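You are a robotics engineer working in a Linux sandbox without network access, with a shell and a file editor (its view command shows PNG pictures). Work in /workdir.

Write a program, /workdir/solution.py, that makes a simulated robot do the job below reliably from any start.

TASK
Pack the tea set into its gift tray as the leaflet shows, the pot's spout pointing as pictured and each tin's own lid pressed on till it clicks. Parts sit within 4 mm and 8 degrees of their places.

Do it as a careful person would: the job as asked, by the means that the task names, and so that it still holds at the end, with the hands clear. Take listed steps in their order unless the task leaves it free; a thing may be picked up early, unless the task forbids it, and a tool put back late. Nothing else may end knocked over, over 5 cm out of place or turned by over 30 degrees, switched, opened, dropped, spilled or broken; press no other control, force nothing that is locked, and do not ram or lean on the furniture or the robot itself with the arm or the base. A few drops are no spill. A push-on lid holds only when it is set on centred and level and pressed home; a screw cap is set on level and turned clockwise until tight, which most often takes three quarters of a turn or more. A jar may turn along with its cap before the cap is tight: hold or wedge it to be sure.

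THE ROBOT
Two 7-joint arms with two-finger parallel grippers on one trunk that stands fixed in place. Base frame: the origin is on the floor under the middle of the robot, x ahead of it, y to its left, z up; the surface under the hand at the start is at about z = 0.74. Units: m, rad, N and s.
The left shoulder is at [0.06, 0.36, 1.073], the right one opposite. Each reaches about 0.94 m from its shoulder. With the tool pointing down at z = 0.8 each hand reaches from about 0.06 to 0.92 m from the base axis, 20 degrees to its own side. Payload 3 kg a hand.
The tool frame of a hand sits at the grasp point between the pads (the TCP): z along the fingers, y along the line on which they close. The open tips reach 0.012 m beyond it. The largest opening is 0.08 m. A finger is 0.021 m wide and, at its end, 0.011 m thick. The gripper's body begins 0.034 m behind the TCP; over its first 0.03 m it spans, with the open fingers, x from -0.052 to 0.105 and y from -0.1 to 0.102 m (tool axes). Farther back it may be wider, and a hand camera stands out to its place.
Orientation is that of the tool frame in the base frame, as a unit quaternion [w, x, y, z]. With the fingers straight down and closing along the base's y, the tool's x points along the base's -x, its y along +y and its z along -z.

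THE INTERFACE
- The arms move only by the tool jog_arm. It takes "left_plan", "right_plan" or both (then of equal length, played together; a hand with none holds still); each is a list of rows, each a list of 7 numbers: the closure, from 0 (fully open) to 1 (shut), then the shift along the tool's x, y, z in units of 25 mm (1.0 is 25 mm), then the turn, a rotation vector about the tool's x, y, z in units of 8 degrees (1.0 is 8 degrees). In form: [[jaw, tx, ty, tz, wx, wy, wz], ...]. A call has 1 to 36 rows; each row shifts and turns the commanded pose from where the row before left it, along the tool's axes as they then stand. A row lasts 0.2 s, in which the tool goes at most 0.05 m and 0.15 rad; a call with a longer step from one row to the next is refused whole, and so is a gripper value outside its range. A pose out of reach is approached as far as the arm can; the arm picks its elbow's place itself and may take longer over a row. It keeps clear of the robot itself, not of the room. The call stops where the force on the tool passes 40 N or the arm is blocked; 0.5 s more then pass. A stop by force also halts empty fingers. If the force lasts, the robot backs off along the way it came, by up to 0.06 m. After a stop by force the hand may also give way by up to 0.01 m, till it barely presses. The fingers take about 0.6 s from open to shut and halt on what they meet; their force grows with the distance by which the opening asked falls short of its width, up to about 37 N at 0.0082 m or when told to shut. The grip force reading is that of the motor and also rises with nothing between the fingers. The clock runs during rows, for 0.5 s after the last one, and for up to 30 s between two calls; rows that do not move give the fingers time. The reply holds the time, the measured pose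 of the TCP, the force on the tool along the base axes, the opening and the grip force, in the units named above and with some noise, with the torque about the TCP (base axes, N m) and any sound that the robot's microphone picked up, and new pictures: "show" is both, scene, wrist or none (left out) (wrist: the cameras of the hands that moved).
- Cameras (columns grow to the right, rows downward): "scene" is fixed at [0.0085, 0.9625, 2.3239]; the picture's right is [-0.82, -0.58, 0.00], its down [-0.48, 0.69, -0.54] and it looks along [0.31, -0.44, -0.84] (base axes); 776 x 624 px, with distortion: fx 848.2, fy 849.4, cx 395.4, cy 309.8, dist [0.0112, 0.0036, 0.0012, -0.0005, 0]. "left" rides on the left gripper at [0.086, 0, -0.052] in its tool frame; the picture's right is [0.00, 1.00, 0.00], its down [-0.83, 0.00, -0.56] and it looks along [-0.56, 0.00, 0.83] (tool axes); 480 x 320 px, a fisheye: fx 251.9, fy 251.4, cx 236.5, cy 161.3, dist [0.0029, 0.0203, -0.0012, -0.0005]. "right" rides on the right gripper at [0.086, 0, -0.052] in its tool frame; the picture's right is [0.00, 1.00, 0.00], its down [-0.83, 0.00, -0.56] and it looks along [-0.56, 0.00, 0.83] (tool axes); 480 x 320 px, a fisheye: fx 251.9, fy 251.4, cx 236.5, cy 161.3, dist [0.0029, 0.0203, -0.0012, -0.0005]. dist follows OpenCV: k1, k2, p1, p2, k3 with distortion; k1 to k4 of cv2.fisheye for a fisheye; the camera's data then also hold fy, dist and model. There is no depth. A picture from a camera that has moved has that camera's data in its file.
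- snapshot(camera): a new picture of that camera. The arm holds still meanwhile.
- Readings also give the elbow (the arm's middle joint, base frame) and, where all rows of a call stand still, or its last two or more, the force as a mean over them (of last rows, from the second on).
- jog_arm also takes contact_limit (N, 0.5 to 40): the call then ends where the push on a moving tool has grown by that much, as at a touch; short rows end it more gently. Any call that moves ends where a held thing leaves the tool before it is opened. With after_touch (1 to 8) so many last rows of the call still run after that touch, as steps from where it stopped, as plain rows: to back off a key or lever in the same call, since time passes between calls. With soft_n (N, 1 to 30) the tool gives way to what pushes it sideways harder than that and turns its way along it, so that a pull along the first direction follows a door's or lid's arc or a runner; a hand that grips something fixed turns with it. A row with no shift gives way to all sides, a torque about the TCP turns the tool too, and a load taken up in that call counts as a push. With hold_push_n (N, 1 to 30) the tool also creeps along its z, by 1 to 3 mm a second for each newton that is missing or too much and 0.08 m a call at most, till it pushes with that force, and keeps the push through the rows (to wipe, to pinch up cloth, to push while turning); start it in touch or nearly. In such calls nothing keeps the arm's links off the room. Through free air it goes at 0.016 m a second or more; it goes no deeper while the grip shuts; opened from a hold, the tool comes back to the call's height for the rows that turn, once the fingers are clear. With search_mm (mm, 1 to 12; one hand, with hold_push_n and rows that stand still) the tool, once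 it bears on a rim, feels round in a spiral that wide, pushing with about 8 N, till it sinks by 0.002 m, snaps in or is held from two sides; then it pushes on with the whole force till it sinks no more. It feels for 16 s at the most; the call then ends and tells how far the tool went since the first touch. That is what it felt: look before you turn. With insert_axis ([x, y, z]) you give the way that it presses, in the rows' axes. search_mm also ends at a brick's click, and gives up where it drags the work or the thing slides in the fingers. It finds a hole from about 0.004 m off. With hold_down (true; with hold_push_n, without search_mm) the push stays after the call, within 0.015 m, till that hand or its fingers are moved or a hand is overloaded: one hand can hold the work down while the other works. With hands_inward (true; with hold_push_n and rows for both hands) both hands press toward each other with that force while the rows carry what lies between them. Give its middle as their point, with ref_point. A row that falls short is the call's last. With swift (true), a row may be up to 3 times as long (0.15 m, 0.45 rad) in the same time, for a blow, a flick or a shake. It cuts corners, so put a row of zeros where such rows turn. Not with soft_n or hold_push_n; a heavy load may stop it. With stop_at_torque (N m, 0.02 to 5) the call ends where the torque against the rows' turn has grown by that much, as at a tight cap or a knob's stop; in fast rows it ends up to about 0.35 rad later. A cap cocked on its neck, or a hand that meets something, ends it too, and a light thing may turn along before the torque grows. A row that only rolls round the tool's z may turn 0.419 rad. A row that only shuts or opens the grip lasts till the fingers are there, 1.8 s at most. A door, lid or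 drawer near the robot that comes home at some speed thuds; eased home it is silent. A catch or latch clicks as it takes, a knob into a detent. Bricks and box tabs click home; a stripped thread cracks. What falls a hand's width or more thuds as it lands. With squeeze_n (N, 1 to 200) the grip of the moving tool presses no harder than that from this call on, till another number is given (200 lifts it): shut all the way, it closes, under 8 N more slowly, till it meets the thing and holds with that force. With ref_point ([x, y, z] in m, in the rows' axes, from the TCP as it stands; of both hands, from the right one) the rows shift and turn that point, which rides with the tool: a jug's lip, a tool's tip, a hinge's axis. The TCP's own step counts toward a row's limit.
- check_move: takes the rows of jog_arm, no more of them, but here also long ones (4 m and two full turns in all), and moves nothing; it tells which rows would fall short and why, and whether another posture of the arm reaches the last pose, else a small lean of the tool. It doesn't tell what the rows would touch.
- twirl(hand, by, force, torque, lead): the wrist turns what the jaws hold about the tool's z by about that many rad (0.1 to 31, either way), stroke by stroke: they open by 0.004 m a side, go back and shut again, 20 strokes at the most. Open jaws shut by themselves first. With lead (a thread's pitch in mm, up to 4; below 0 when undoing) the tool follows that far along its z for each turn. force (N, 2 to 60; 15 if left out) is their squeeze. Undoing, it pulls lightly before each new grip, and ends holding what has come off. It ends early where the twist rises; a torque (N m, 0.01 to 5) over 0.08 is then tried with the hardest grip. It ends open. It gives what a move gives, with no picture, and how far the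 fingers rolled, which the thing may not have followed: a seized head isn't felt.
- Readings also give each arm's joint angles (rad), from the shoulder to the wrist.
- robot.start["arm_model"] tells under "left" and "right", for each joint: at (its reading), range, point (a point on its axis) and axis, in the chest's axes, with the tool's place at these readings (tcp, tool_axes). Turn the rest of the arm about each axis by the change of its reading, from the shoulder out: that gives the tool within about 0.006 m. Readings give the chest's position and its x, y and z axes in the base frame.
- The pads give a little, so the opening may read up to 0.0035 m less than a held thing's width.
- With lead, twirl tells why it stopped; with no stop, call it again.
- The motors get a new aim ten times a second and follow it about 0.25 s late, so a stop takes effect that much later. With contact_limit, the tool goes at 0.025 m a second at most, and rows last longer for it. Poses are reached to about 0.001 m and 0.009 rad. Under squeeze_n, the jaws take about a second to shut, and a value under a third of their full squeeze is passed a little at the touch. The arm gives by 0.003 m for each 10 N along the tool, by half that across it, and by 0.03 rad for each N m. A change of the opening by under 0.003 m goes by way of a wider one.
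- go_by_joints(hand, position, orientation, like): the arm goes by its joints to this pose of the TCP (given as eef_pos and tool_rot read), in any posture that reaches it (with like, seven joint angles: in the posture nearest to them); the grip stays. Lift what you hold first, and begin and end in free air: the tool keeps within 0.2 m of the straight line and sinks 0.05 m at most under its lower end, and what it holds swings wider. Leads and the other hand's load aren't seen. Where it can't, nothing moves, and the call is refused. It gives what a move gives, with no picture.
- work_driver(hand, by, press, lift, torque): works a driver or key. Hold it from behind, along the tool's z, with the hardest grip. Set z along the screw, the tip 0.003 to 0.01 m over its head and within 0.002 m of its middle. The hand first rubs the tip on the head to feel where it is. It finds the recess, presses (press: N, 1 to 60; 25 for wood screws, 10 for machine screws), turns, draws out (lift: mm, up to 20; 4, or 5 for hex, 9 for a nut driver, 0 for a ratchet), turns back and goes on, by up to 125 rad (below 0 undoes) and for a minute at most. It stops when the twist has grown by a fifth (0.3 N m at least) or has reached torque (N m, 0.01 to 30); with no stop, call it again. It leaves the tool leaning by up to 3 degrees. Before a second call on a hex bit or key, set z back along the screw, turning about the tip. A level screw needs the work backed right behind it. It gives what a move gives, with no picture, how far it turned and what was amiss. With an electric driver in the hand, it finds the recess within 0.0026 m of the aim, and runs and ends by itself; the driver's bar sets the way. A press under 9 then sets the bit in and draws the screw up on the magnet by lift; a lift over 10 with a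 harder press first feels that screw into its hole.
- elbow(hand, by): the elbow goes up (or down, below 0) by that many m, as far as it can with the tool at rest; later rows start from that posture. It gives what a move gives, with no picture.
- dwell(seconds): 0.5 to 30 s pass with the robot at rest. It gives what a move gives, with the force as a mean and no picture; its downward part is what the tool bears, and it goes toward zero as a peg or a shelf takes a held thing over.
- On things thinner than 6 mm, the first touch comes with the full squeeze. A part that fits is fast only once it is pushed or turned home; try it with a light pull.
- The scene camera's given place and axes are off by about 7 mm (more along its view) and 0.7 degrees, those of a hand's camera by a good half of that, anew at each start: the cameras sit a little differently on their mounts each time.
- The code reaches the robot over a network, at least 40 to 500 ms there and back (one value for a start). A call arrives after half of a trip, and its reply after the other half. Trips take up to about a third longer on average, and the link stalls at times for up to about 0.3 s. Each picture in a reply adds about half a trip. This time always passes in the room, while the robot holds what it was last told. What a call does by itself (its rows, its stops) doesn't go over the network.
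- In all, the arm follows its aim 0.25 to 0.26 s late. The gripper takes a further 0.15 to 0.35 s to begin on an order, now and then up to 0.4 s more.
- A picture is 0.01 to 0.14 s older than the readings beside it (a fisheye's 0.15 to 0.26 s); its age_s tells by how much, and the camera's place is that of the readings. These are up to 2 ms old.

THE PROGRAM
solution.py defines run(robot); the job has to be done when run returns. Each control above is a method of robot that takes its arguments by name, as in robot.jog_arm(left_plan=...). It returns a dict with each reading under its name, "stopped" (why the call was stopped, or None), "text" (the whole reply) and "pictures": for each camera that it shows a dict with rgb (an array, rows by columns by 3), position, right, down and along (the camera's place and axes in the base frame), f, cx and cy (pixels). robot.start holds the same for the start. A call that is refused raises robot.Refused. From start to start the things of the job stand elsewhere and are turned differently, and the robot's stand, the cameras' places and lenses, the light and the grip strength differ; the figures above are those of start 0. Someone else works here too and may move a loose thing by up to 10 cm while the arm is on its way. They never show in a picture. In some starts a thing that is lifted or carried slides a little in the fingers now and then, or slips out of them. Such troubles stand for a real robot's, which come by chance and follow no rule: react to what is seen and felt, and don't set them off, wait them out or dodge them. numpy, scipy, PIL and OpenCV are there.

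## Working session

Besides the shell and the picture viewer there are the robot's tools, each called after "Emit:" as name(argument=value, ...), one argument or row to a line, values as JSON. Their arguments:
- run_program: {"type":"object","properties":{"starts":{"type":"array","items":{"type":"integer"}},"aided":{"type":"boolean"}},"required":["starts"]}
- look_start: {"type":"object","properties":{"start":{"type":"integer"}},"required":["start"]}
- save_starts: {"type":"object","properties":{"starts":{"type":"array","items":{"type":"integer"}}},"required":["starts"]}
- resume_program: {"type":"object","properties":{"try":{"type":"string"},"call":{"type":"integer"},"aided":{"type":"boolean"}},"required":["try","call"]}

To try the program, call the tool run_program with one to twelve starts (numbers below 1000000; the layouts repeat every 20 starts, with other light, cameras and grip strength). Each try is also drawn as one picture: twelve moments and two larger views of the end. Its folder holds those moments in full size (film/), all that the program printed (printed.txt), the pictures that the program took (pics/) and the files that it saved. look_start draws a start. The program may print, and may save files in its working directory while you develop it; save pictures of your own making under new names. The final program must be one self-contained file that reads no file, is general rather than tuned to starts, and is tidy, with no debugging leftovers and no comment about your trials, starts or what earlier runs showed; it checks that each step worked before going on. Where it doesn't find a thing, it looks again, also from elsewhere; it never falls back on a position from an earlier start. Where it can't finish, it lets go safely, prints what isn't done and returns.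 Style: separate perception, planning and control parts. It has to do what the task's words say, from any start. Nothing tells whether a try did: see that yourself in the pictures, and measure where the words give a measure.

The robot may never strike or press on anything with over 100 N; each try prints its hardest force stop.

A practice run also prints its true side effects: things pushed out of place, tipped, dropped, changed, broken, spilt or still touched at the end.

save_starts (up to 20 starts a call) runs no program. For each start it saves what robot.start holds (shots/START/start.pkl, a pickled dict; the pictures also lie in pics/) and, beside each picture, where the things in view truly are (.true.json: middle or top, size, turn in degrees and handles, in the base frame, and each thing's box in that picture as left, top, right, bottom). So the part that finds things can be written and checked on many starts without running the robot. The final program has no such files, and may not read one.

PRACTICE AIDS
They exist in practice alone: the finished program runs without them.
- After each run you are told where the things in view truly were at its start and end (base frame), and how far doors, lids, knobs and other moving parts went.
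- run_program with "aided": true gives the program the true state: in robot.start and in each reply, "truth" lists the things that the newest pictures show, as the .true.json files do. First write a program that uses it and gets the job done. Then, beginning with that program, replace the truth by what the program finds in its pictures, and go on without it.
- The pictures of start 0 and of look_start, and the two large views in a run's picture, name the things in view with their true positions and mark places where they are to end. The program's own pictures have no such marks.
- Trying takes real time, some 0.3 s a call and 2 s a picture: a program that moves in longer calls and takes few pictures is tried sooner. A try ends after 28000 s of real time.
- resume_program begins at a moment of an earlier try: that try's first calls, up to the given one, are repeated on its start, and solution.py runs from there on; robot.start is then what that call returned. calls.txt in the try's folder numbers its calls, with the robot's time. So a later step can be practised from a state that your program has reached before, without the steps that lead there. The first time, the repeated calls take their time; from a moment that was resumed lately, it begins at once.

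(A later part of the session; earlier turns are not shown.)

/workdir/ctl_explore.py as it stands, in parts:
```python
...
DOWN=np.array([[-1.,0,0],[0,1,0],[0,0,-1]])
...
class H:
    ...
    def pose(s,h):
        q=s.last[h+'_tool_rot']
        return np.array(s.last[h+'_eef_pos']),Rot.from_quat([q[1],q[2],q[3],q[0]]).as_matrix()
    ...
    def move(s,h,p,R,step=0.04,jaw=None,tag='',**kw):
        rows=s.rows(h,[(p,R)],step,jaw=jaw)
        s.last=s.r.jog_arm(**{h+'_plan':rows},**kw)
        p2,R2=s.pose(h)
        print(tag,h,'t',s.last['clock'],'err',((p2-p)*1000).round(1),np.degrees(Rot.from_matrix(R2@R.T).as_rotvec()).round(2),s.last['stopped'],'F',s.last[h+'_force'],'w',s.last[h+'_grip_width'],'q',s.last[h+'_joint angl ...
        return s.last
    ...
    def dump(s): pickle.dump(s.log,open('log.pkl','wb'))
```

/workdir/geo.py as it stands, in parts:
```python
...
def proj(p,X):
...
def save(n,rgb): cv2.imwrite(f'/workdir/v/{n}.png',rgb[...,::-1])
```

View /workdir/v/cu0.png

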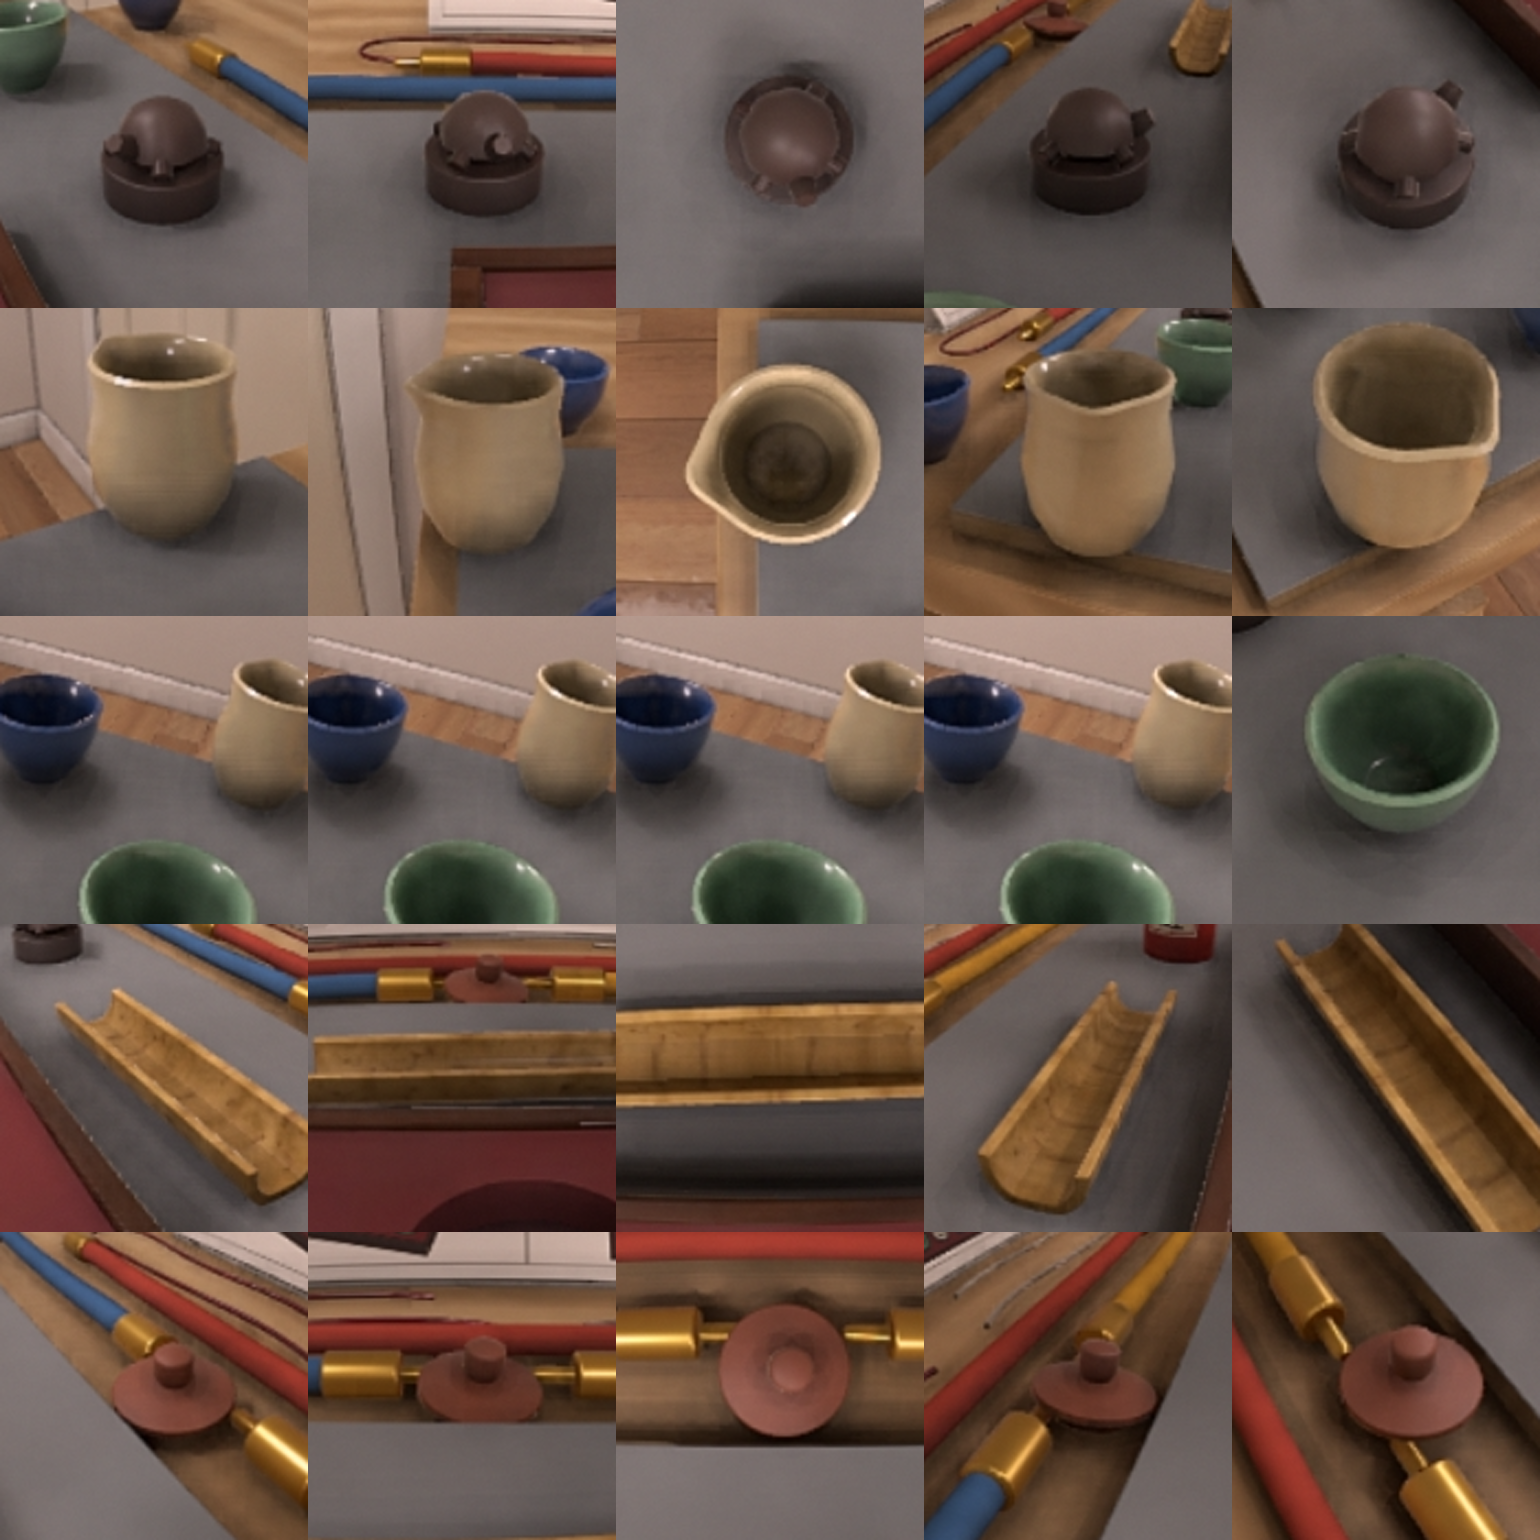

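View /workdir/v/cu1.png

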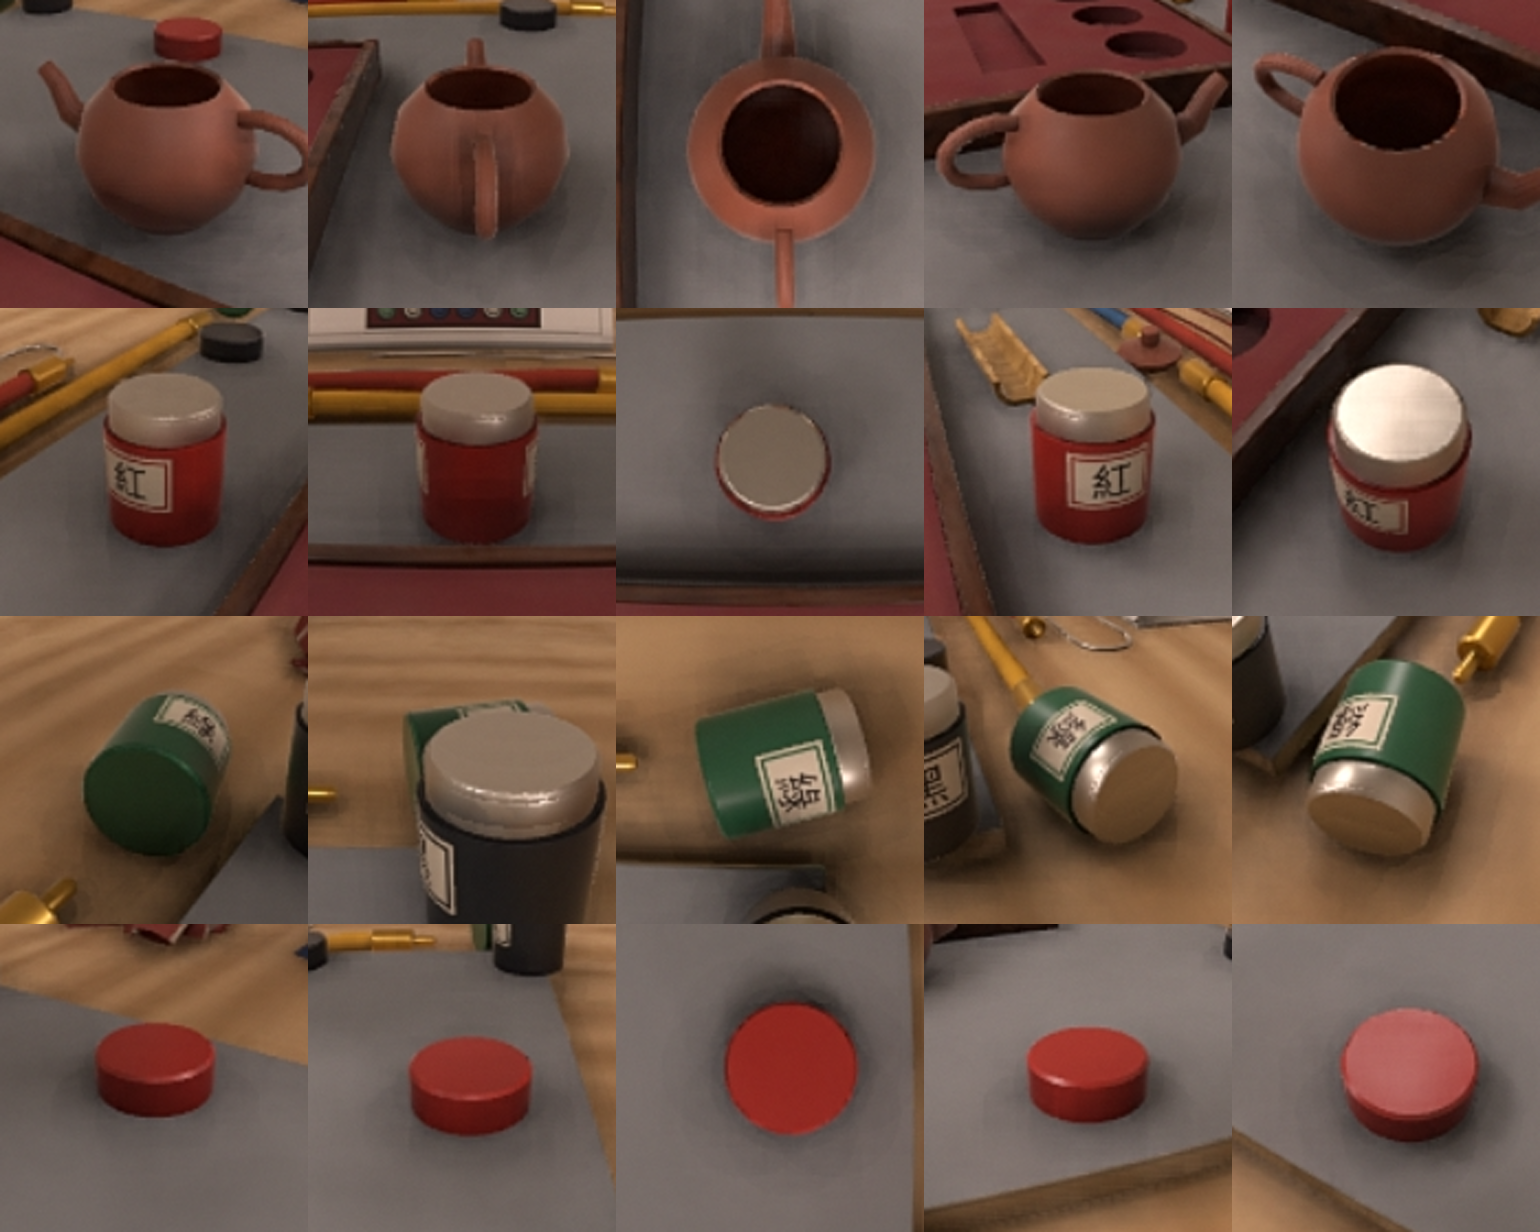

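```bash
cd /workdir
grep -n "green tasting" runs/003_start13/printed.txt | cut -c1-170; grep -n "jug -120" runs/003_start13/printed.txt
cat ctl_explore.py > solution.py; cat >> solution.py <<'EOF'
def run(robot):
    h=H(robot); rng=np.random.default_rng(0)
    h.move('left',[0.45,0.55,1.05],DOWN)
    h.move('right',[0.5,-0.15,0.95],DOWN)
    def step(d,n,still=0,**kw):
        p,R=h.pose('right'); t=R.T@np.array(d)/n/25
        h.last=robot.jog_arm(right_plan=[[0.,*map(float,t),0,0,0]]*n+[[0.]*7]*still,**kw)
        p2,R2=h.pose('right')
        print(np.round(d,1),n,'err',((p2-p)*1000-d).round(1),np.degrees(Rot.from_matrix(R2@R.T).as_rotvec()).round(2),h.last['clock'])
    for L in (0.3,0.6,1,2,5,20,60):
        for k in range(3):
            d=rng.normal(size=3); d*=L/np.linalg.norm(d)
            step(d,max(1,int(L/20)),2); step(-d,max(1,int(L/20)),2)
    for k in range(8): step(np.array([0.3,0,0]),1)
    for k in range(4): step(np.array([0,0,-20.]),4)
    for k in range(4): step(np.array([0,0,20.]),4,contact_limit=5)
    print(robot.check_move(right_plan=[[0.,-30,0,0,0,0,0]]))
    print(robot.check_move(right_plan=[[0.,-3,0,0,0,0,0]]))
    r=robot.go_by_joints(hand='right',position=[0.55,-0.1,0.95],orientation=[0,1,0,0]); print(r['text']); h.last=r
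EOF
```

```text
28:green tasting cup 60 -25 [ 8.8 38.9 33.6] None [-1.426, 0.96, 1.377, 2.215, -1.503, 1.299, -3.644]
29:green tasting cup 0 -25 [32.6 -1.3 34.4] None [-1.428, 0.974, 1.384, 2.211, -1.511, 1.311, -3.648]
30:green tasting cup 0 30 [-50.5  -1.2  39.6] None [-1.428, 0.972, 1.384, 2.211, -1.511, 1.311, -3.648]
31:green tasting cup -70 -25 [  2.5 -44.2  34.4] None [-1.428, 0.972, 1.384, 2.211, -1.511, 1.311, -3.648]
32:green tasting cup -120 0 [-2.4 -0.8 -1.7] None [-1.435, 1.031, 1.251, 2.119, -1.225, 1.051, -1.585]
27:cream sharing jug -120 0 [-0.8  0.3 -0.6] None [-1.428, 0.944, 1.122, 1.941, -1.052, 1.0, -1.883]
```

Emit:
run_program(
  starts=[13],
)

```text
start 13: the program ran to its end; ended at 86 s after 63 calls; force stops 0; side effects: none; picture: runs/004_start13/film.png
truly, at the start (base frame, m): green tasting cup middle [0.447, 0.441, 0.769], turned 22.0 degrees; white tasting cup middle [0.358, 0.601, 0.769], turned -4.0 degrees; blue tasting cup middle [0.708, 0.568, 0.757], turned -113.0 degrees; blue tasting cup middle [0.525, 0.572, 0.769], turned -21.0 degrees; white tasting cup middle [0.431, 0.587, 0.769], turned -62.0 degrees; green tasting cup middle [0.599, 0.493, 0.769], turned 76.0 degrees; small clay pot middle [0.446, -0.034, 0.774], turned -178.0 degrees; small clay pot lid middle [0.686, 0.23, 0.754], turned 92.0 degrees; cream sharing jug middle [0.614, 0.605, 0.778], turned -75.0 degrees; small red tin middle [0.599, 0.09, 0.774], turned 177.0 degrees; small green tin middle [0.698, -0.191, 0.759], turned -165.0 degrees; small black tin middle [0.64, -0.196, 0.774], turned -165.0 degrees; bamboo leaf scoop middle [0.595, 0.233, 0.759], turned 92.0 degrees; clay tortoise middle [0.61, 0.385, 0.768],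 turned -76.0 degrees; red tin lid middle [0.509, -0.166, 0.759], turned -134.0 degrees; green tin lid middle [0.416, -0.213, 0.755], turned -143.0 degrees
truly, at the end (base frame, m): green tasting cup middle [0.447, 0.441, 0.769], turned 22.0 degrees; white tasting cup middle [0.358, 0.601, 0.769], turned -4.0 degrees; blue tasting cup middle [0.708, 0.568, 0.757], turned -113.0 degrees; blue tasting cup middle [0.525, 0.572, 0.769], turned -21.0 degrees; white tasting cup middle [0.431, 0.587, 0.769], turned -62.0 degrees; green tasting cup middle [0.599, 0.493, 0.769], turned 76.0 degrees; small clay pot middle [0.446, -0.034, 0.774], turned -178.0 degrees; small clay pot lid middle [0.686, 0.23, 0.754], turned 92.0 degrees; cream sharing jug middle [0.614, 0.605, 0.778], turned -75.0 degrees; small red tin middle [0.599, 0.09, 0.774], turned 177.0 degrees; small green tin middle [0.698, -0.191, 0.759], turned -165.0 degrees; small black tin middle [0.64, -0.196, 0.774], turned -165.0 degrees; bamboo leaf scoop middle [0.595, 0.233, 0.759], turned 92.0 degrees; clay tortoise middle [0.61, 0.385, 0.768], turned -76.0 degrees; red tin lid middle [0.509, -0.166, 0.759], turned -134.0 degrees; green tin lid middle [0.416, -0.213, 0.755], turned -143.0 degrees
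0.5 -2.2  0.5] [ 0.    0.   -0.11] 49.4
[17.6  0.1 -9.5] 1 err [-1.   0.1 -0.6] [0.   0.   0.11] 50.7
[-54.6  16.8  18.2] 3 err [0.4 0.  0.5] [ 0.    0.   -0.11] 52.5
[ 54.6 -16.8 -18.2] 3 err [0.6 1.2 2. ] [0. 0. 0.] 54.2
[ 27.4 -46.6 -26. ] 3 err [-0.4 -0.9 -2.1] [0. 0. 0.] 55.9
[-27.4  46.6  26. ] 3 err [-0.4  1.  -0. ] [0. 0. 0.] 57.7
[-12.2 -32.8  48.7] 3 err [ 0.3 -0.2  1.5] [0. 0. 0.] 59.4
[ 12.2  32.8 -48.7] 3 err [-0.2  0.3 -1.7] [0. 0. 0.] 61.1
[0.3 0.  0. ] 1 err [-0.4 -0.1  0.1] [0. 0. 0.] 62.1
[0.3 0.  0. ] 1 err [0.4 0.4 0.2] [0. 0. 0.] 63.0
[0.3 0.  0. ] 1 err [ 0.7  0.5 -0.2] [0. 0. 0.] 64.0
[0.3 0.  0. ] 1 err [-0.4  0.  -0.1] [0. 0. 0.] 64.9
[0.3 0.  0. ] 1 err [ 0.2 -0.7  0.3] [0. 0. 0.] 65.8
[0.3 0.  0. ] 1 err [-0.2 -0.1 -1.2] [0. 0. 0.] 66.7
[0.3 0.  0. ] 1 err [ 0.3 -0.9  0.2] [0. 0. 0.] 67.7
[0.3 0.  0. ] 1 err [-0.3  0.  -0.1] [0. 0. 0.] 68.6
[  0.   0. -20.] 4 err [-0.4  1.   1.2] [0. 0. 0.] 70.1
[  0.   0. -20.] 4 err [ 0.   0.1 -0.1] [0.   0.   0.11] 71.7
[  0.   0. -20.] 4 err [ 0.6 -0.8 -0.6] [ 0.    0.   -0.11] 73.2
[  0.   0. -20.] 4 err [ 0.7 -1.  -0.2] [0.   0.   0.11] 74.8
[ 0.  0. 20.] 4 err [-1.5  0.9 -0. ] [ 0.    0.   -0.11] 76.3
[ 0.  0. 20.] 4 err [0.8 0.  0.7] [0. 0. 0.] 77.8
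[ 0.  0. 20.] 4 err [-1.1 -0.8 -0.4] [0. 0. 0.] 79.3
[ 0.  0. 20.] 4 err [ 0.4  0.  -0.2] [0. 0. 0.] 80.9
{'stopped': None, 'text': 'right hand would fall short: row 1 (row 1: the arm is stretched; short by 0.417 m and 0.0 rad; no clear posture reaches the last pose from here)', 'right hand would fall short': 'row 1 (row 1: the arm is stretched; short by 0.417 m and 0.0 rad; no clear posture reaches the last pose from here)', 'pictures': {}}
{'stopped': None, 'text': 'every row is in reach', 'every row is in reach': '', 'pictures': {}}
clock: 86.0
left_eef_pos: [0.4514, 0.548, 1.0504]
left_tool_rot: [0.0, 0.0, 1.0, 0.0]
left_force: [-0.1, 0.8, -0.8]
left_torque: [-0.04, 0.0, 0.01]
left_grip_width: 0.08
left_grasp_force: 0.1
left_joint angles: [-0.23, -0.325, -0.209, 2.468, -0.079, 0.993, -0.384]
left_elbow: [0.0312, 0.3718, 1.3957]
right_eef_pos: [0.5505, -0.1, 0.9498]
right_tool_rot: [-0.001, 1.0, 0.001, -0.001]
right_force: [0.1, -0.4, -0.4]
right_torque: [-0.01, 0.01, 0.02]
right_grip_width: 0.0801
right_grasp_force: 0.0
right_joint angles: [-0.539, 0.354, 1.058, 2.162, -0.414, 0.845, -2.368]
right_elbow: [0.2243, -0.3738, 1.3541]
chest position: [0.0002, 0.0002, 1.073]
chest axes: [[1.0, 0.0, 0.0], [0.0, 1.0, -0.0001], [0.0, 0.0001, 1.0]]
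```

```bash
cd /workdir; d=$(ls -d runs/* | tail -1); cut -c1-700 $d/printed.txt | head -60
```

```text
 left t 1.4 err [ 1.2 -2.   1.4] [-0.23  0.    0.  ] None F [-0.2, -0.7, -0.3] w 0.08 q [-0.23, -0.325, -0.211, 2.464, -0.075, 0.997, -0.389]
 right t 3.0 err [-0.1 -0.8  0.5] [0.11 0.   0.11] None F [-0.1, 0.1, 0.4] w 0.0801 q [0.403, -0.002, 0.04, 2.416, 0.003, 0.728, 0.44]
[ 0.1 -0.1  0.3] 1 err [ 0.5 -0.7 -0.5] [-0.11  0.   -0.11] 4.3
[-0.1  0.1 -0.3] 1 err [0.2 1.3 0.3] [0. 0. 0.] 5.7
[ 0.  -0.2  0.2] 1 err [ 0.8 -0.8  0. ] [0. 0. 0.] 7.0
[-0.   0.2 -0.2] 1 err [-1.5  0.6  0.2] [0. 0. 0.] 8.3
[ 0.2  0.2 -0.1] 1 err [ 0.9  0.3 -0.2] [0. 0. 0.] 9.6
[-0.2 -0.2  0.1] 1 err [-0.7 -0.2  0.1] [0. 0. 0.] 10.9
[-0.5 -0.3  0. ] 1 err [ 0.5  0.3 -0.1] [0. 0. 0.] 12.3
[ 0.5  0.3 -0. ] 1 err [ 0.5 -0.1  0. ] [0. 0. 0.] 13.6
[-0.5 -0.  -0.3] 1 err [ 0.3  0.1 -0.8] [0. 0. 0.] 14.9
[0.5 0.  0.3] 1 err [-0.5 -0.   0.8] [0. 0. 0.] 16.2
[-0.5 -0.3 -0.2] 1 err [-0.3 -0.3  0.1] [0. 0. 0.] 17.6
[0.5 0.3 0.2] 1 err [ 0.3  0.3 -0.3] [0. 0. 0.] 18.9
[ 0.4  0.9 -0.1] 1 err [-0.1 -0.5  0.2] [0. 0. 0.] 20.3
[-0.4 -0.9  0.1] 1 err [-0.6  0.6  1.1] [0. 0. 0.] 21.6
[ 0.9 -0.4  0.2] 1 err [ 0.4 -1.2 -1.4] [0. 0. 0.] 22.9
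[-0.9  0.4 -0.2] 1 err [0.5 0.2 0.1] [0. 0. 0.] 24.2
[ 0.8  0.1 -0.6] 1 err [-0.3  0.2  0.2] [0. 0. 0.] 25.6
[-0.8 -0.1  0.6] 1 err [-0.   1.  -0.5] [0. 0. 0.] 26.9
[-1.8 -0.9  0.4] 1 err [-0.  -0.2  0.8] [0. 0. 0.] 28.2
[ 1.8  0.9 -0.4] 1 err [-0.2  0.2  0.2] [0. 0. 0.] 29.5
[-1.9 -0.4 -0.3] 1 err [-0.2  0.4 -0.7] [0. 0. 0.] 30.8
[1.9 0.4 0.3] 1 err [ 0.1 -1.   0.1] [0. 0. 0.] 32.2
[1.6 0.6 1. ] 1 err [-0.8  0.2  0.1] [0. 0. 0.] 33.5
[-1.6 -0.6 -1. ] 1 err [ 1.4 -0.9  0.2] [0. 0. 0.] 34.8
[-3.2 -0.6  3.8] 1 err [-1.   0.8 -0.5] [0. 0. 0.] 36.1
[ 3.2  0.6 -3.8] 1 err [0.1 1.6 0.4] [0. 0. 0.] 37.5
[ 3.  -2.5  3.1] 1 err [ 0.6 -0.1 -0.4] [0. 0. 0.] 38.8
[-3.   2.5 -3.1] 1 err [ 0.2 -1.3 -0.2] [0. 0. 0.] 40.1
[4.3 2.5 0.8] 1 err [-0.8 -0.6  0.4] [0. 0. 0.] 41.5
[-4.3 -2.5 -0.8] 1 err [ 0.4  0.3 -0.8] [0. 0. 0.] 42.8
[-2.5 11.8 15.9] 1 err [0.1 0.3 1.2] [0.   0.   0.11] 44.1
[  2.5 -11.8 -15.9] 1 err [ 0.8  0.1 -1.4] [ 0.    0.   -0.11] 45.4
[16.  11.6  3.2] 1 err [-0.6 -0.   1.4] [0. 0. 0.] 46.8
[-16.  -11.6  -3.2] 1 err [ 0.7  1.4 -0.7] [0.   0.   0.11] 48.1
[-17.6  -0.1   9.5] 1 err [-0.5 -2.2  0.5] [ 0.    0.   -0.11] 49.4
[17.6  0.1 -9.5] 1 err [-1.   0.1 -0.6] [0.   0.   0.11] 50.7
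[-54.6  16.8  18.2] 3 err [0.4 0.  0.5] [ 0.    0.   -0.11] 52.5
[ 54.6 -16.8 -18.2] 3 err [0.6 1.2 2. ] [0. 0. 0.] 54.2
[ 27.4 -46.6 -26. ] 3 err [-0.4 -0.9 -2.1] [0. 0. 0.] 55.9
[-27.4  46.6  26. ] 3 err [-0.4  1.  -0. ] [0. 0. 0.] 57.7
[-12.2 -32.8  48.7] 3 err [ 0.3 -0.2  1.5] [0. 0. 0.] 59.4
[ 12.2  32.8 -48.7] 3 err [-0.2  0.3 -1.7] [0. 0. 0.] 61.1
[0.3 0.  0. ] 1 err [-0.4 -0.1  0.1] [0. 0. 0.] 62.1
[0.3 0.  0. ] 1 err [0.4 0.4 0.2] [0. 0. 0.] 63.0
[0.3 0.  0. ] 1 err [ 0.7  0.5 -0.2] [0. 0. 0.] 64.0
[0.3 0.  0. ] 1 err [-0.4  0.  -0.1] [0. 0. 0.] 64.9
[0.3 0.  0. ] 1 err [ 0.2 -0.7  0.3] [0. 0. 0.] 65.8
[0.3 0.  0. ] 1 err [-0.2 -0.1 -1.2] [0. 0. 0.] 66.7
[0.3 0.  0. ] 1 err [ 0.3 -0.9  0.2] [0. 0. 0.] 67.7
[0.3 0.  0. ] 1 err [-0.3  0.  -0.1] [0. 0. 0.] 68.6
[  0.   0. -20.] 4 err [-0.4  1.   1.2] [0. 0. 0.] 70.1
[  0.   0. -20.] 4 err [ 0.   0.1 -0.1] [0.   0.   0.11] 71.7
[  0.   0. -20.] 4 err [ 0.6 -0.8 -0.6] [ 0.    0.   -0.11] 73.2
[  0.   0. -20.] 4 err [ 0.7 -1.  -0.2] [0.   0.   0.11] 74.8
[ 0.  0. 20.] 4 err [-1.5  0.9 -0. ] [ 0.    0.   -0.11] 76.3
[ 0.  0. 20.] 4 err [0.8 0.  0.7] [0. 0. 0.] 77.8
[ 0.  0. 20.] 4 err [-1.1 -0.8 -0.4] [0. 0. 0.] 79.3
[ 0.  0. 20.] 4 err [ 0.4  0.  -0.2] [0. 0. 0.] 80.9
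```

```bash
cd /workdir
cat > cal_dev.py <<'EOF'
from geo import *
from scipy.optimize import least_squares
from scipy.ndimage import map_coordinates
def corr(p,d):
    R=np.array([p['right'],p['down'],p['along']]).T
    U,_,Vt=np.linalg.svd(R); R=U@Vt
    q=dict(p); q['position']=np.array(p['position'])+R@d[:3]
    R2=R@Rot.from_rotvec(d[3:6]).as_matrix(); q['right'],q['down'],q['along']=R2.T
    if len(d)>6:
        q['f']=p['f']*(1+d[6]); q['fy']=p['fy']*(1+d[6])
    return q
H0=np.array([[366,502,53],[549,487,45],[676,487,39],[778,487,39],[880,487,39],[569,625,39]]+[[x,751,39.5] for x in (306,420,535,650,764,878)],float)
H0=np.c_[(H0[:,0]-591),(613-H0[:,1]),H0[:,2]]*0.0005
A=np.linspace(0,2*np.pi,32,endpoint=False)
def pts(H,t,dr=0):
    l=H[:,None,:2]+(H[:,None,2:]+dr)*np.stack([np.cos(A),np.sin(A)],-1)
    c,s=np.cos(t[3]),np.sin(t[3])
    return np.stack([t[0]+c*l[...,0]-s*l[...,1],t[1]+s*l[...,0]+c*l[...,1],t[2]+0*l[...,0]],-1).reshape(-1,3)
def search(p,X,Xo,rng):
    uv=proj(p,X).reshape(-1,32,2); t=np.roll(uv,-1,1)-np.roll(uv,1,1); n=np.stack([t[...,1],-t[...,0]],-1).reshape(-1,2); uv=uv.reshape(-1,2)
    n/=np.linalg.norm(n,axis=1,keepdims=True); n*=np.sign(((proj(p,Xo)-uv)*n).sum(1))[:,None]
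    s=np.arange(-rng-1,rng+1.01,0.25); S=uv[:,None]+s[None,:,None]*n[:,None]
    im=cv2.GaussianBlur(p['rgb'][...,0].astype(np.float32),(0,0),0.7)
    v=map_coordinates(im,[S[...,1],S[...,0]],order=1,cval=np.nan)
    g=(v[:,8:]-v[:,:-8]); s=s[4:-4]; ok=np.isfinite(g).all(1); g=np.nan_to_num(g)
    k=g.argmax(1); m=g.max(1); w=np.clip(g-0.7*m[:,None],0,None)*(abs(s[None]-s[k][:,None])<1.5)
    off=(w*s).sum(1)/(w.sum(1)+1e-9)
    ok&=(m>8)&(abs(off)<rng-0.3)&((uv[:,1]<215)|((abs(uv[:,0]-237)<70)&(uv[:,1]<300)))
    return uv+off[:,None]*n,n,ok
if __name__=='__main__':
    L=[l for l in pickle.load(open('runs/003_start13/log.pkl','rb')) if l['tag']=='cal']
    for FREEF in (0,1):
      x=np.r_[0.446,0.19,0.772,-np.pi/2,np.zeros(14),H0.ravel()]
      def un(x): return x[:4],{'left':x[4:11]*np.r_[np.ones(6),FREEF],'right':x[11:18]*np.r_[np.ones(6),FREEF]},x[18:].reshape(-1,3)
      for rng in (12,8,5,3,2,2):
        t,D,H=un(x); M=[search(corr(l['pictures'][l['hand']],D[l['hand']]),pts(H,t),pts(H,t,1e-3),rng) for l in L]
        def res(x,split=False):
            t,D,H=un(x); X=pts(H,t); r=[]
            for l,(e,n,ok) in zip(L,M): r.append(((proj(corr(l['pictures'][l['hand']],D[l['hand']]),X)-e)*n).sum(1)[ok])
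            if split: return r
            return np.concatenate(r+[(H-H0).ravel()*(3e3 if rng>4 else 30),x[4:18]*10,[1e5*(H[6,1]-H[11,1]),1e5*(H[6,0]+H[11,0]),1e5*(H[6,1]-H0[6,1])]])
        x=least_squares(res,x,loss='cauchy',f_scale=max(.25,rng/6),x_scale=1e-3).x
      r=res(x,True); t,D,H=un(x)
      print([ (len(a),round(float(np.median(abs(a))),2)) for a in r]); print(t)
      for h in D: print(h,(D[h][:3]*1000).round(2),np.degrees(D[h][3:6]).round(2),D[h][6])
      print((H*1000).round(2).tolist())
      if not FREEF: pickle.dump((t,D,H),open('cal13.pkl','wb'))
EOF
time python3 cal_dev.py
```

```text
[(330, 0.1), (330, 0.15), (302, 0.12), (343, 0.2), (344, 0.09), (285, 0.1), (352, 0.1), (331, 0.07), (333, 0.17), (354, 0.14), (331, 0.13), (384, 0.14)]
[ 0.44464074  0.20524999  0.77038532 -1.58030061]
left [ 4.84 -2.45  4.08] [-0.11 -0.27  0.54] 0.0
right [ 1.21 -0.67 -3.06] [0.1  0.38 0.4 ] 0.0
[[-113.53, 55.41, 27.1], [-21.64, 63.3, 23.17], [41.55, 63.3, 19.99], [92.86, 63.25, 19.96], [144.2, 63.17, 19.92], [-11.77, -5.85, 20.2], [-143.16, -69.0, 20.2], [-85.84, -69.01, 20.2], [-28.55, -69.03, 20.21], [28.73, -69.02, 20.19], [85.98, -69.0, 20.19], [143.16, -69.0, 20.19]]
[(330, 0.09), (330, 0.14), (301, 0.1), (343, 0.16), (344, 0.08), (285, 0.11), (352, 0.1), (331, 0.06), (332, 0.16), (354, 0.14), (331, 0.13), (384, 0.14)]
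[ 0.44466751  0.20524079  0.77019595 -1.58028492]
left [ 5.01 -2.65  2.8 ] [-0.15 -0.31  0.53] 0.005760216827855445
right [ 1.07 -0.91 -3.78] [0.06 0.41 0.41] 0.0036460021596391784
[[-113.51, 55.39, 27.09], [-21.64, 63.29, 23.17], [41.55, 63.27, 19.99], [92.83, 63.22, 19.95], [144.13, 63.14, 19.91], [-11.77, -5.88, 20.21], [-143.11, -69.0, 20.16], [-85.85, -69.07, 20.19], [-28.56, -69.09, 20.21], [28.73, -69.07, 20.19], [85.96, -69.02, 20.18], [143.11, -69.0, 20.17]]
real	0m19.505s
user	0m28.506s
sys	0m0.596s
```

```bash
mkdir -p /workdir/src; cd /workdir
cat > src/00_head.py <<'EOF'
"""Packs the tea set into its gift tray in the order and the arrangement of the leaflet.

Perception  fits solid models of the tray and the parts to the pictures of the hand cameras.
Planning    picks a hand and a grasp that clear the surroundings at both ends of a move.
Control     carries the moves out and checks each of them by sight and by touch.

Lengths are in metres unless a name or a comment says mm. Poses are 4x4 matrices in the base frame.
"""
import itertools
from dataclasses import dataclass, field

import cv2
import numpy as np
from scipy import ndimage
from scipy.spatial.transform import Rotation

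MM = 1e-3
UP = np.array([0.0, 0.0, 1.0])
HANDS = ("left", "right")


# ======================================================================================
# Geometry
# ======================================================================================

def unit(v):
    return v / (np.linalg.norm(v, axis=-1, keepdims=True) + 1e-12)


def turn(axis, degrees):
    """Rotation matrix about 'x', 'y', 'z' or a unit vector."""
    if isinstance(axis, str):
        axis = np.eye(3)["xyz".index(axis)]
    return Rotation.from_rotvec(np.radians(degrees) * np.asarray(axis)).as_matrix()


def pose_of(rotation=np.eye(3), position=(0, 0, 0)):
    pose = np.eye(4)
    pose[:3, :3], pose[:3, 3] = rotation, position
    return pose


def inverse(pose):
    return pose_of(pose[:3, :3].T, -pose[:3, :3].T @ pose[:3, 3])


def apply(pose, points):
    return points @ pose[:3, :3].T + pose[:3, 3]


def shifted(pose, by):
    return pose_of(pose[:3, :3], pose[:3, 3] + by)


def nudged(pose, step, pivot):
    """The pose shifted by step[:3] and turned by the rotation vector step[3:] about the pivot."""
    rotation = Rotation.from_rotvec(step[3:]).as_matrix()
    return pose_of(rotation @ pose[:3, :3], pivot + step[:3] + rotation @ (pose[:3, 3] - pivot))


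def angle_between(a, b):
    return np.degrees(np.arccos(np.clip(unit(a) @ unit(b), -1, 1)))


def tilt_of(pose):
    return angle_between(pose[:3, 2], UP)


def heading_of(vector):
    return np.degrees(np.arctan2(vector[1], vector[0]))


def wrapped(degrees, period=360.0):
    return (degrees + period / 2) % period - period / 2


def swing(a, b):
    """The smallest rotation that takes direction a to direction b."""
    axis = np.cross(a, b)
    if np.linalg.norm(axis) < 1e-9:
        axis = np.cross(a, [0.6, 0.8, 0.0])
    return turn(unit(axis), angle_between(a, b))

EOF
cat > src/20_shapes.py <<'EOF'

# ======================================================================================
# Perception: solid models
# ======================================================================================

@dataclass
class Patch:
    """A grid of surface points (mm) with their outward normals and one colour name per row."""
    points: np.ndarray
    normals: np.ndarray
    colours: list


def resampled(outline, spacing=2.0, sharp=40.0):
    """Points along a 2D outline, its normals to the right, and the number of each point's segment.

    Normals blend across gentle bends; a sharp corner is listed once for each of its sides.
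    """
    outline = np.asarray(outline, float)
    steps = np.diff(outline, axis=0)
    flat = unit(steps) @ [[0, -1], [1, 0]]
    points, normals, segments = [], [], []
    for i, step in enumerate(steps):
        ends = [unit(flat[i] + flat[j]) if 0 <= j < len(flat) and angle_between(flat[i], flat[j]) < sharp
                else flat[i] for j in (i - 1, i + 1)]
        for t in np.linspace(0, 1, 1 + int(np.ceil(np.linalg.norm(step) / spacing))):
            point, normal = outline[i] + t * step, unit((1 - t) * ends[0] + t * ends[1])
            if t > 0 or not normals or not np.allclose(normal, normals[-1]):
                points.append(point)
                normals.append(normal)
                segments.append(i)
    return np.array(points), np.array(normals), segments


def lathe(*sections, sides=48):
    """A body of revolution from (colour, [(radius, height), ...]) sections that join end to end."""
    outline = [point for _, points in sections for point in points]
    colours = [colour for colour, points in sections for _ in points][1:]
    points, normals, segments = resampled(outline)
    angles = np.linspace(0, 2 * np.pi, sides + 1)

    def spun(rz):
        return np.stack(np.broadcast_arrays(rz[:, :1] * np.cos(angles), rz[:, :1] * np.sin(angles), rz[:, 1:]), -1)
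    return Patch(spun(points), spun(normals), [colours[i] for i in segments])


def tube(colour, path, heading=0.0):
    """A round limb along (reach, height, radius) points in the upright plane of that heading."""
    path = np.asarray(path, float)
    run = np.r_[0, np.cumsum(np.linalg.norm(np.diff(path[:, :2], axis=0), axis=1))]
    stops = np.linspace(0, run[-1], 2 + int(run[-1] / 1.5))
    reach, height, radius = (np.interp(stops, run, column) for column in path.T)
    spine = np.stack([reach, 0 * reach, height], -1)
    along = unit(np.gradient(spine, axis=0))
    angles = np.linspace(0, 2 * np.pi, 13)[:, None]
    normals = np.cos(angles) * [0, 1, 0] + np.sin(angles) * np.cross(along, [0, 1, 0])[:, None]
    points = spine[:, None] + radius[:, None, None] * normals
    points = np.concatenate([points, points[-1:], spine[-1] + 0 * points[-1:]])
    normals = np.concatenate([normals, along[-1] + 0 * normals[:2]])
    return Patch(points @ turn("z", heading).T, normals @ turn("z", heading).T, [colour] * len(points))


def channel(colour, outline, length):
    """A bar along x with that (y, z) cross-section."""
    section, across, _ = resampled(outline, spacing=3.0)
    xs = length / 2 * np.r_[-1, np.linspace(-1, 1, 28), 1]
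    points = np.stack(np.broadcast_arrays(xs, section[:, :1], section[:, 1:]), -1)
    normals = np.stack(np.broadcast_arrays(0 * xs, across[:, :1], across[:, 1:]), -1)
    normals[:, 0], normals[:, -1] = (-1, 0, 0), (1, 0, 0)
    return Patch(points, normals, [colour] * len(points))


def with_lip(patch, start, reach, rise, width):
    """The vessel with a pouring lip drawn out towards -x above the height 'start'."""
    x, y, z = np.moveaxis(patch.points, -1, 0)
    share = np.clip((z - start) / (z.max() - start), 0, 1) ** 2 * np.exp(-(np.degrees(np.arctan2(y, -x)) / width) ** 2)
    points = patch.points + share[..., None] * (reach * unit(patch.points * [1, 1, 0]) + rise * UP)
    around = unit(np.gradient(points, axis=1))
    normals = unit(patch.normals - around * (patch.normals * around).sum(-1, keepdims=True))
    return Patch(points, normals, patch.colours)


class Shape:
    """A part's surface, in a frame with the origin under its foot and z along its axis."""

    def __init__(self, patches, seams=()):
        self.points = np.concatenate([p.points.reshape(-1, 3) for p in patches]) * MM
        self.normals = np.concatenate([p.normals.reshape(-1, 3) for p in patches])
        self.colours = np.concatenate([np.repeat(p.colours, p.points.shape[1]) for p in patches])
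        self.height = self.points[:, 2].max()
        self.centre = UP * self.height / 2
        self.reach = np.linalg.norm(self.points - self.centre, axis=1).max()
        self.links = self._links(patches)
        self._fill(patches)
        cells = np.round(self.points / (3 * MM) + self.normals * 0.3).astype(int)
        self.sparse = np.sort(np.unique(cells, axis=0, return_index=True)[1])
        self.cloud = self.points[self.sparse]
        angles = np.radians(np.arange(0, 360, 7.5))
        outward = np.stack([np.cos(angles), np.sin(angles), 0 * angles], -1)
        self.seams = [((outward * radius + UP * height) * MM, outward) for radius, height in seams]

    @staticmethod
    def _links(patches):
        """Index pairs of neighbouring grid points."""
        links, first = [], 0
        for patch in patches:
            rows, columns = patch.points.shape[:2]
            index = first + np.arange(rows * columns).reshape(rows, columns)
            links += [np.c_[index[:-1].ravel(), index[1:].ravel()], np.c_[index[:, :-1].ravel(), index[:, 1:].ravel()]]
            first += index.size
        return np.concatenate(links).T

    def _fill(self, patches):
        """Marks the 1 mm cells that the surface runs through."""
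        self.corner = np.floor(self.points.min(0) / MM) - 2
        self.cells = np.zeros((np.ceil(self.points.max(0) / MM) - self.corner + 3).astype(int), bool)
        for patch in patches:
            fine = cv2.resize(patch.points, None, fx=7, fy=5, interpolation=cv2.INTER_LINEAR)
            self.cells[tuple(np.round(fine.reshape(-1, 3) - self.corner).astype(int).T)] = True

    def blocks(self, points, eye):
        """Whether the surface lies between each point and the eye (all in the shape's frame)."""
        rays = unit(eye - points)
        nearest = ((self.centre - points) * rays).sum(1)
        first = np.maximum(nearest - self.reach, 0)
        steps = np.arange(0, 2 * self.reach / MM, 1.2, dtype=np.float32)
        start = ((points + rays * first[:, None]) / MM - self.corner + 0.5).astype(np.float32)
        index = 0
        for axis, size in enumerate(self.cells.shape):
            along = start[:, axis, None] + rays[:, axis, None].astype(np.float32) * steps
            index = index * size + np.clip(along.astype(np.int32), 0, size - 1)
        return self.cells.ravel()[index].any(1)

    def outline(self, eye):
        """The visible contour: its points, their outward directions across the line of sight, and colours."""
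        facing = (self.normals * (eye - self.points)).sum(1)
        front = facing > 0
        a, b = self.links[:, front[self.links[0]] != front[self.links[1]]]
        t = (facing[a] / (facing[a] - facing[b]))[:, None]
        points = self.points[a] * (1 - t) + self.points[b] * t
        normals = unit(self.normals[a] * (1 - t) + self.normals[b] * t)
        colours, lifts = self.colours[np.where(front[a], a, b)], normals
        for seam, outward in self.seams:
            sight = unit(eye - seam)
            seen = (sight * outward).sum(1) > 0.2
            points = np.r_[points, seam[seen]]
            normals = np.r_[normals, unit(np.cross(sight, np.cross(UP, outward)))[seen]]
            lifts = np.r_[lifts, outward[seen]]
            colours = np.r_[colours, np.repeat(self.colours[0], seen.sum())]
        seen = ~self.blocks(points + 1.3 * MM * lifts, eye)
        return points[seen], normals[seen], colours[seen]

    def face(self, eye):
        """A sample of the visible surface points and their colours."""
        index = self.sparse[(self.normals[self.sparse] * unit(eye - self.cloud)).sum(1) > 0.35]
        index = index[::1 + len(index) // 200]
        index = index[~self.blocks(self.points[index] + 1.3 * MM * self.normals[index], eye)]
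        return self.points[index], self.colours[index]

EOF
cat > shape_dev.py <<'EOF'
from geo import *
exec(open('src/00_head.py').read()); exec(open('src/20_shapes.py').read())
from cal_dev import corr
t_,D_,H_=pickle.load(open('cal13.pkl','rb'))
L=pickle.load(open('runs/003_start13/log.pkl','rb'))
def pics(tag): return [corr(l['pictures'][l['hand']],D_[l['hand']]) for l in L if l['tag']==tag]
def edges(p,shape,T,rng):
    eye=apply(inverse(T),p['position']); X,m,c=shape.outline(eye); Xw=apply(T,X); mw=m@T[:3,:3].T
    u=proj(p,Xw); d=(proj(p,Xw+mw*1e-3)-u); k=np.linalg.norm(d,axis=1); n=d/k[:,None]
    s=np.arange(-rng-1,rng+1.01,0.25); S=(u[:,None]+s[None,:,None]*n[:,None]).astype(np.float32)
    im=cv2.GaussianBlur(p['rgb'].astype(np.float32),(0,0),0.6)
    v=cv2.remap(im,S[...,0],S[...,1],cv2.INTER_LINEAR)
    g=np.linalg.norm(v[:,8:]-v[:,:-8],axis=2); s=s[4:-4]
    j=(g*np.exp(-.5*(s/rng*1.3)**2)).argmax(1); mx=g[np.arange(len(g)),j]
    w=np.clip(g-0.7*mx[:,None],0,None)*(abs(s[None]-s[j][:,None])<1.3); off=(w*s).sum(1)/(w.sum(1)+1e-9)
    return Xw,mw,off/k*1e-3,k*(mx>8)*(u[:,1]<225),u,X,m
def fitpose(P,shape,T,free=(1,1,1,0,0,1)):
    for rng in (6,5,4,3,2,2,1.5,1.5):
        E=[edges(p,shape,T,rng) for p in P]; X,m,r,k=[np.concatenate([e[i] for e in E]) for i in range(4)]
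        c=T[:3,3]; J=np.c_[m,np.cross(X-c,m)]*free; x=np.zeros(6)
        for it in range(5):
            w=k**2/(1+((r-J@x)*1e3*k/(rng/3))**2)
            x=np.linalg.solve(J.T@(J*w[:,None])+np.diag([1e-3]*3+[1e-3]*3),J.T@(w*r))
        T=nudged(T,x,c)
    return T
def show(P,shape,T,S=5,h=42):
    out=[]
    for p in P:
        u=edges(p,shape,T,2)[4]; c=proj(p,apply(T,shape.centre)).round().astype(int)
        im=np.pad(p['rgb'],((200,200),(200,200),(0,0)))[c[1]+200-h:c[1]+200+h,c[0]+200-h:c[0]+200+h]
        im=cv2.resize((255*np.clip(im/200.,0,1)**.7).astype(np.uint8),(300,300),interpolation=cv2.INTER_CUBIC); S=300/(2*h)
        for q in (u-c+h+.5)*S-.5: cv2.circle(im,(int(q[0]*16),int(q[1]*16)),10,(0,255,255),-1,cv2.LINE_AA,4)
        out.append(im[::-1,::-1])
    return np.hstack(out)
EOF
cat > sh1.py <<'EOF'
from shape_dev import *
cup=Shape([lathe(('c',[(0,0),(11,0),(11.5,3),(15.5,7),(19,13),(21.3,22),(22.5,32),(22,33),(20.7,33),(20.2,32),(19,22),(16.5,13),(11,6),(0,4.5)]))])
jug=Shape([with_lip(lathe(('c',[(0,0),(14,0),(18,5),(21.5,13),(22.7,22),(21.7,33),(20,44),(20.8,51),(20.3,52),(19,52),(18.5,51),(17.8,44),(20,22),(13,4),(0,3)]),sides=72),42,4.5,0,18)])
pot=Shape([lathe(('c',[(0,0),(17,0),(23,5),(27,12),(28.5,20),(27,29),(23,37),(18,43),(17,43),(17,41),(25,20),(14,3),(0,3)])),
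  tube('c',[(27,20,5),(38,26,4.2),(44,36,3.2),(50,43,2.6)],180),tube('c',[(25,33,2.6),(35,35,2.6),(43,31,2.6),(46,24,2.6),(43,16,2.6),(35,12,2.6),(27,12,2.6)])])
plid=Shape([lathe(('c',[(0,0),(15,0),(15,7),(19.5,7),(19.5,9),(13,12.5),(5,14.5),(5,16),(6,20),(5.5,23.5),(3,25),(0,25)]))])
tin=Shape([lathe(('c',[(0,0),(19,0),(19,34),(17.3,34)]),('m',[(17.3,43),(16,45),(0,45)]))],[(19,34)])
lid=Shape([lathe(('c',[(0,0),(19,0),(19,13.3),(18.3,14),(0,14)]))])
tor=Shape([lathe(('c',[(0,0),(19,0),(19,12),(10,12),(10,15),(14,16),(14.3,20),(12,27),(7,31),(0,32)])),tube('c',[(12,20,3),(20,25,3)],-90)]+[tube('c',[(12,16,2.8),(17.5,13.5,2.8)],a) for a in (45,135,-45,-135)])
scoop=Shape([channel('c',[(0,0),(6,0),(11,3.5),(13,9),(13,14),(10.5,14),(10.5,9),(8.5,5),(4,2.5),(-4,2.5),(-8.5,5),(-10.5,9),(-10.5,14),(-13,14),(-13,9),(-11,3.5),(-6,0),(0,0)],110)])
def T0(x,y,yaw,z=.752): return pose_of(turn('z',yaw),(x,y,z))
jobs=[('cup',cup,pics('green tasting cup')[::4]+pics('cream sharing jug')[3:4]+pics('clay tortoise')[:1]+pics('cream sharing jug')[2:3],T0(.599,.493,0),55),
('jug',jug,pics('cream sharing jug'),T0(.614,.604,-75),55),('pot',pot,pics('small clay pot'),T0(.446,-.034,-178),90),('plid',plid,pics('small clay pot lid'),T0(.686,.23,0,.741),40),
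('tin',tin,pics('small red tin'),T0(.599,.09,177),48),('lid',lid,pics('red tin lid'),T0(.509,-.166,0),40),('tor',tor,pics('clay tortoise'),T0(.61,.385,-76),40),('scoop',scoop,pics('bamboo leaf scoop'),T0(.595,.233,92),95)]
if __name__=='__main__':
  rows=[]
  for n,s,P,T,h in jobs:
    T=fitpose(P,s,T,(1,1,1,1,1,1) if n=='plid' else (1,1,0,0,0,1)); print(n,T[:3,3].round(4),round(heading_of(T[:3,0]),1),round(tilt_of(T),1))
    rows.append(show(P,s,T,h=h))
  save('sh0',np.vstack(rows[:4])); save('sh1',np.vstack(rows[4:]))
EOF
time python3 sh1.py
```

```text
cup [0.5989 0.4929 0.752 ] -0.0 0.0
jug [0.6139 0.6049 0.752 ] -72.4 0.0
pot [ 0.4455 -0.0328  0.752 ] -178.3 0.0
plid [0.6879 0.2312 0.7411] -0.4 8.3
tin [0.5987 0.091  0.752 ] 177.0 0.0
lid [ 0.5082 -0.1652  0.752 ] 0.0 0.0
tor [0.6119 0.3851 0.752 ] -76.8 0.0
scoop [0.5952 0.232  0.752 ] 91.2 0.0
real	0m3.172s
user	0m2.673s
sys	0m0.318s
```

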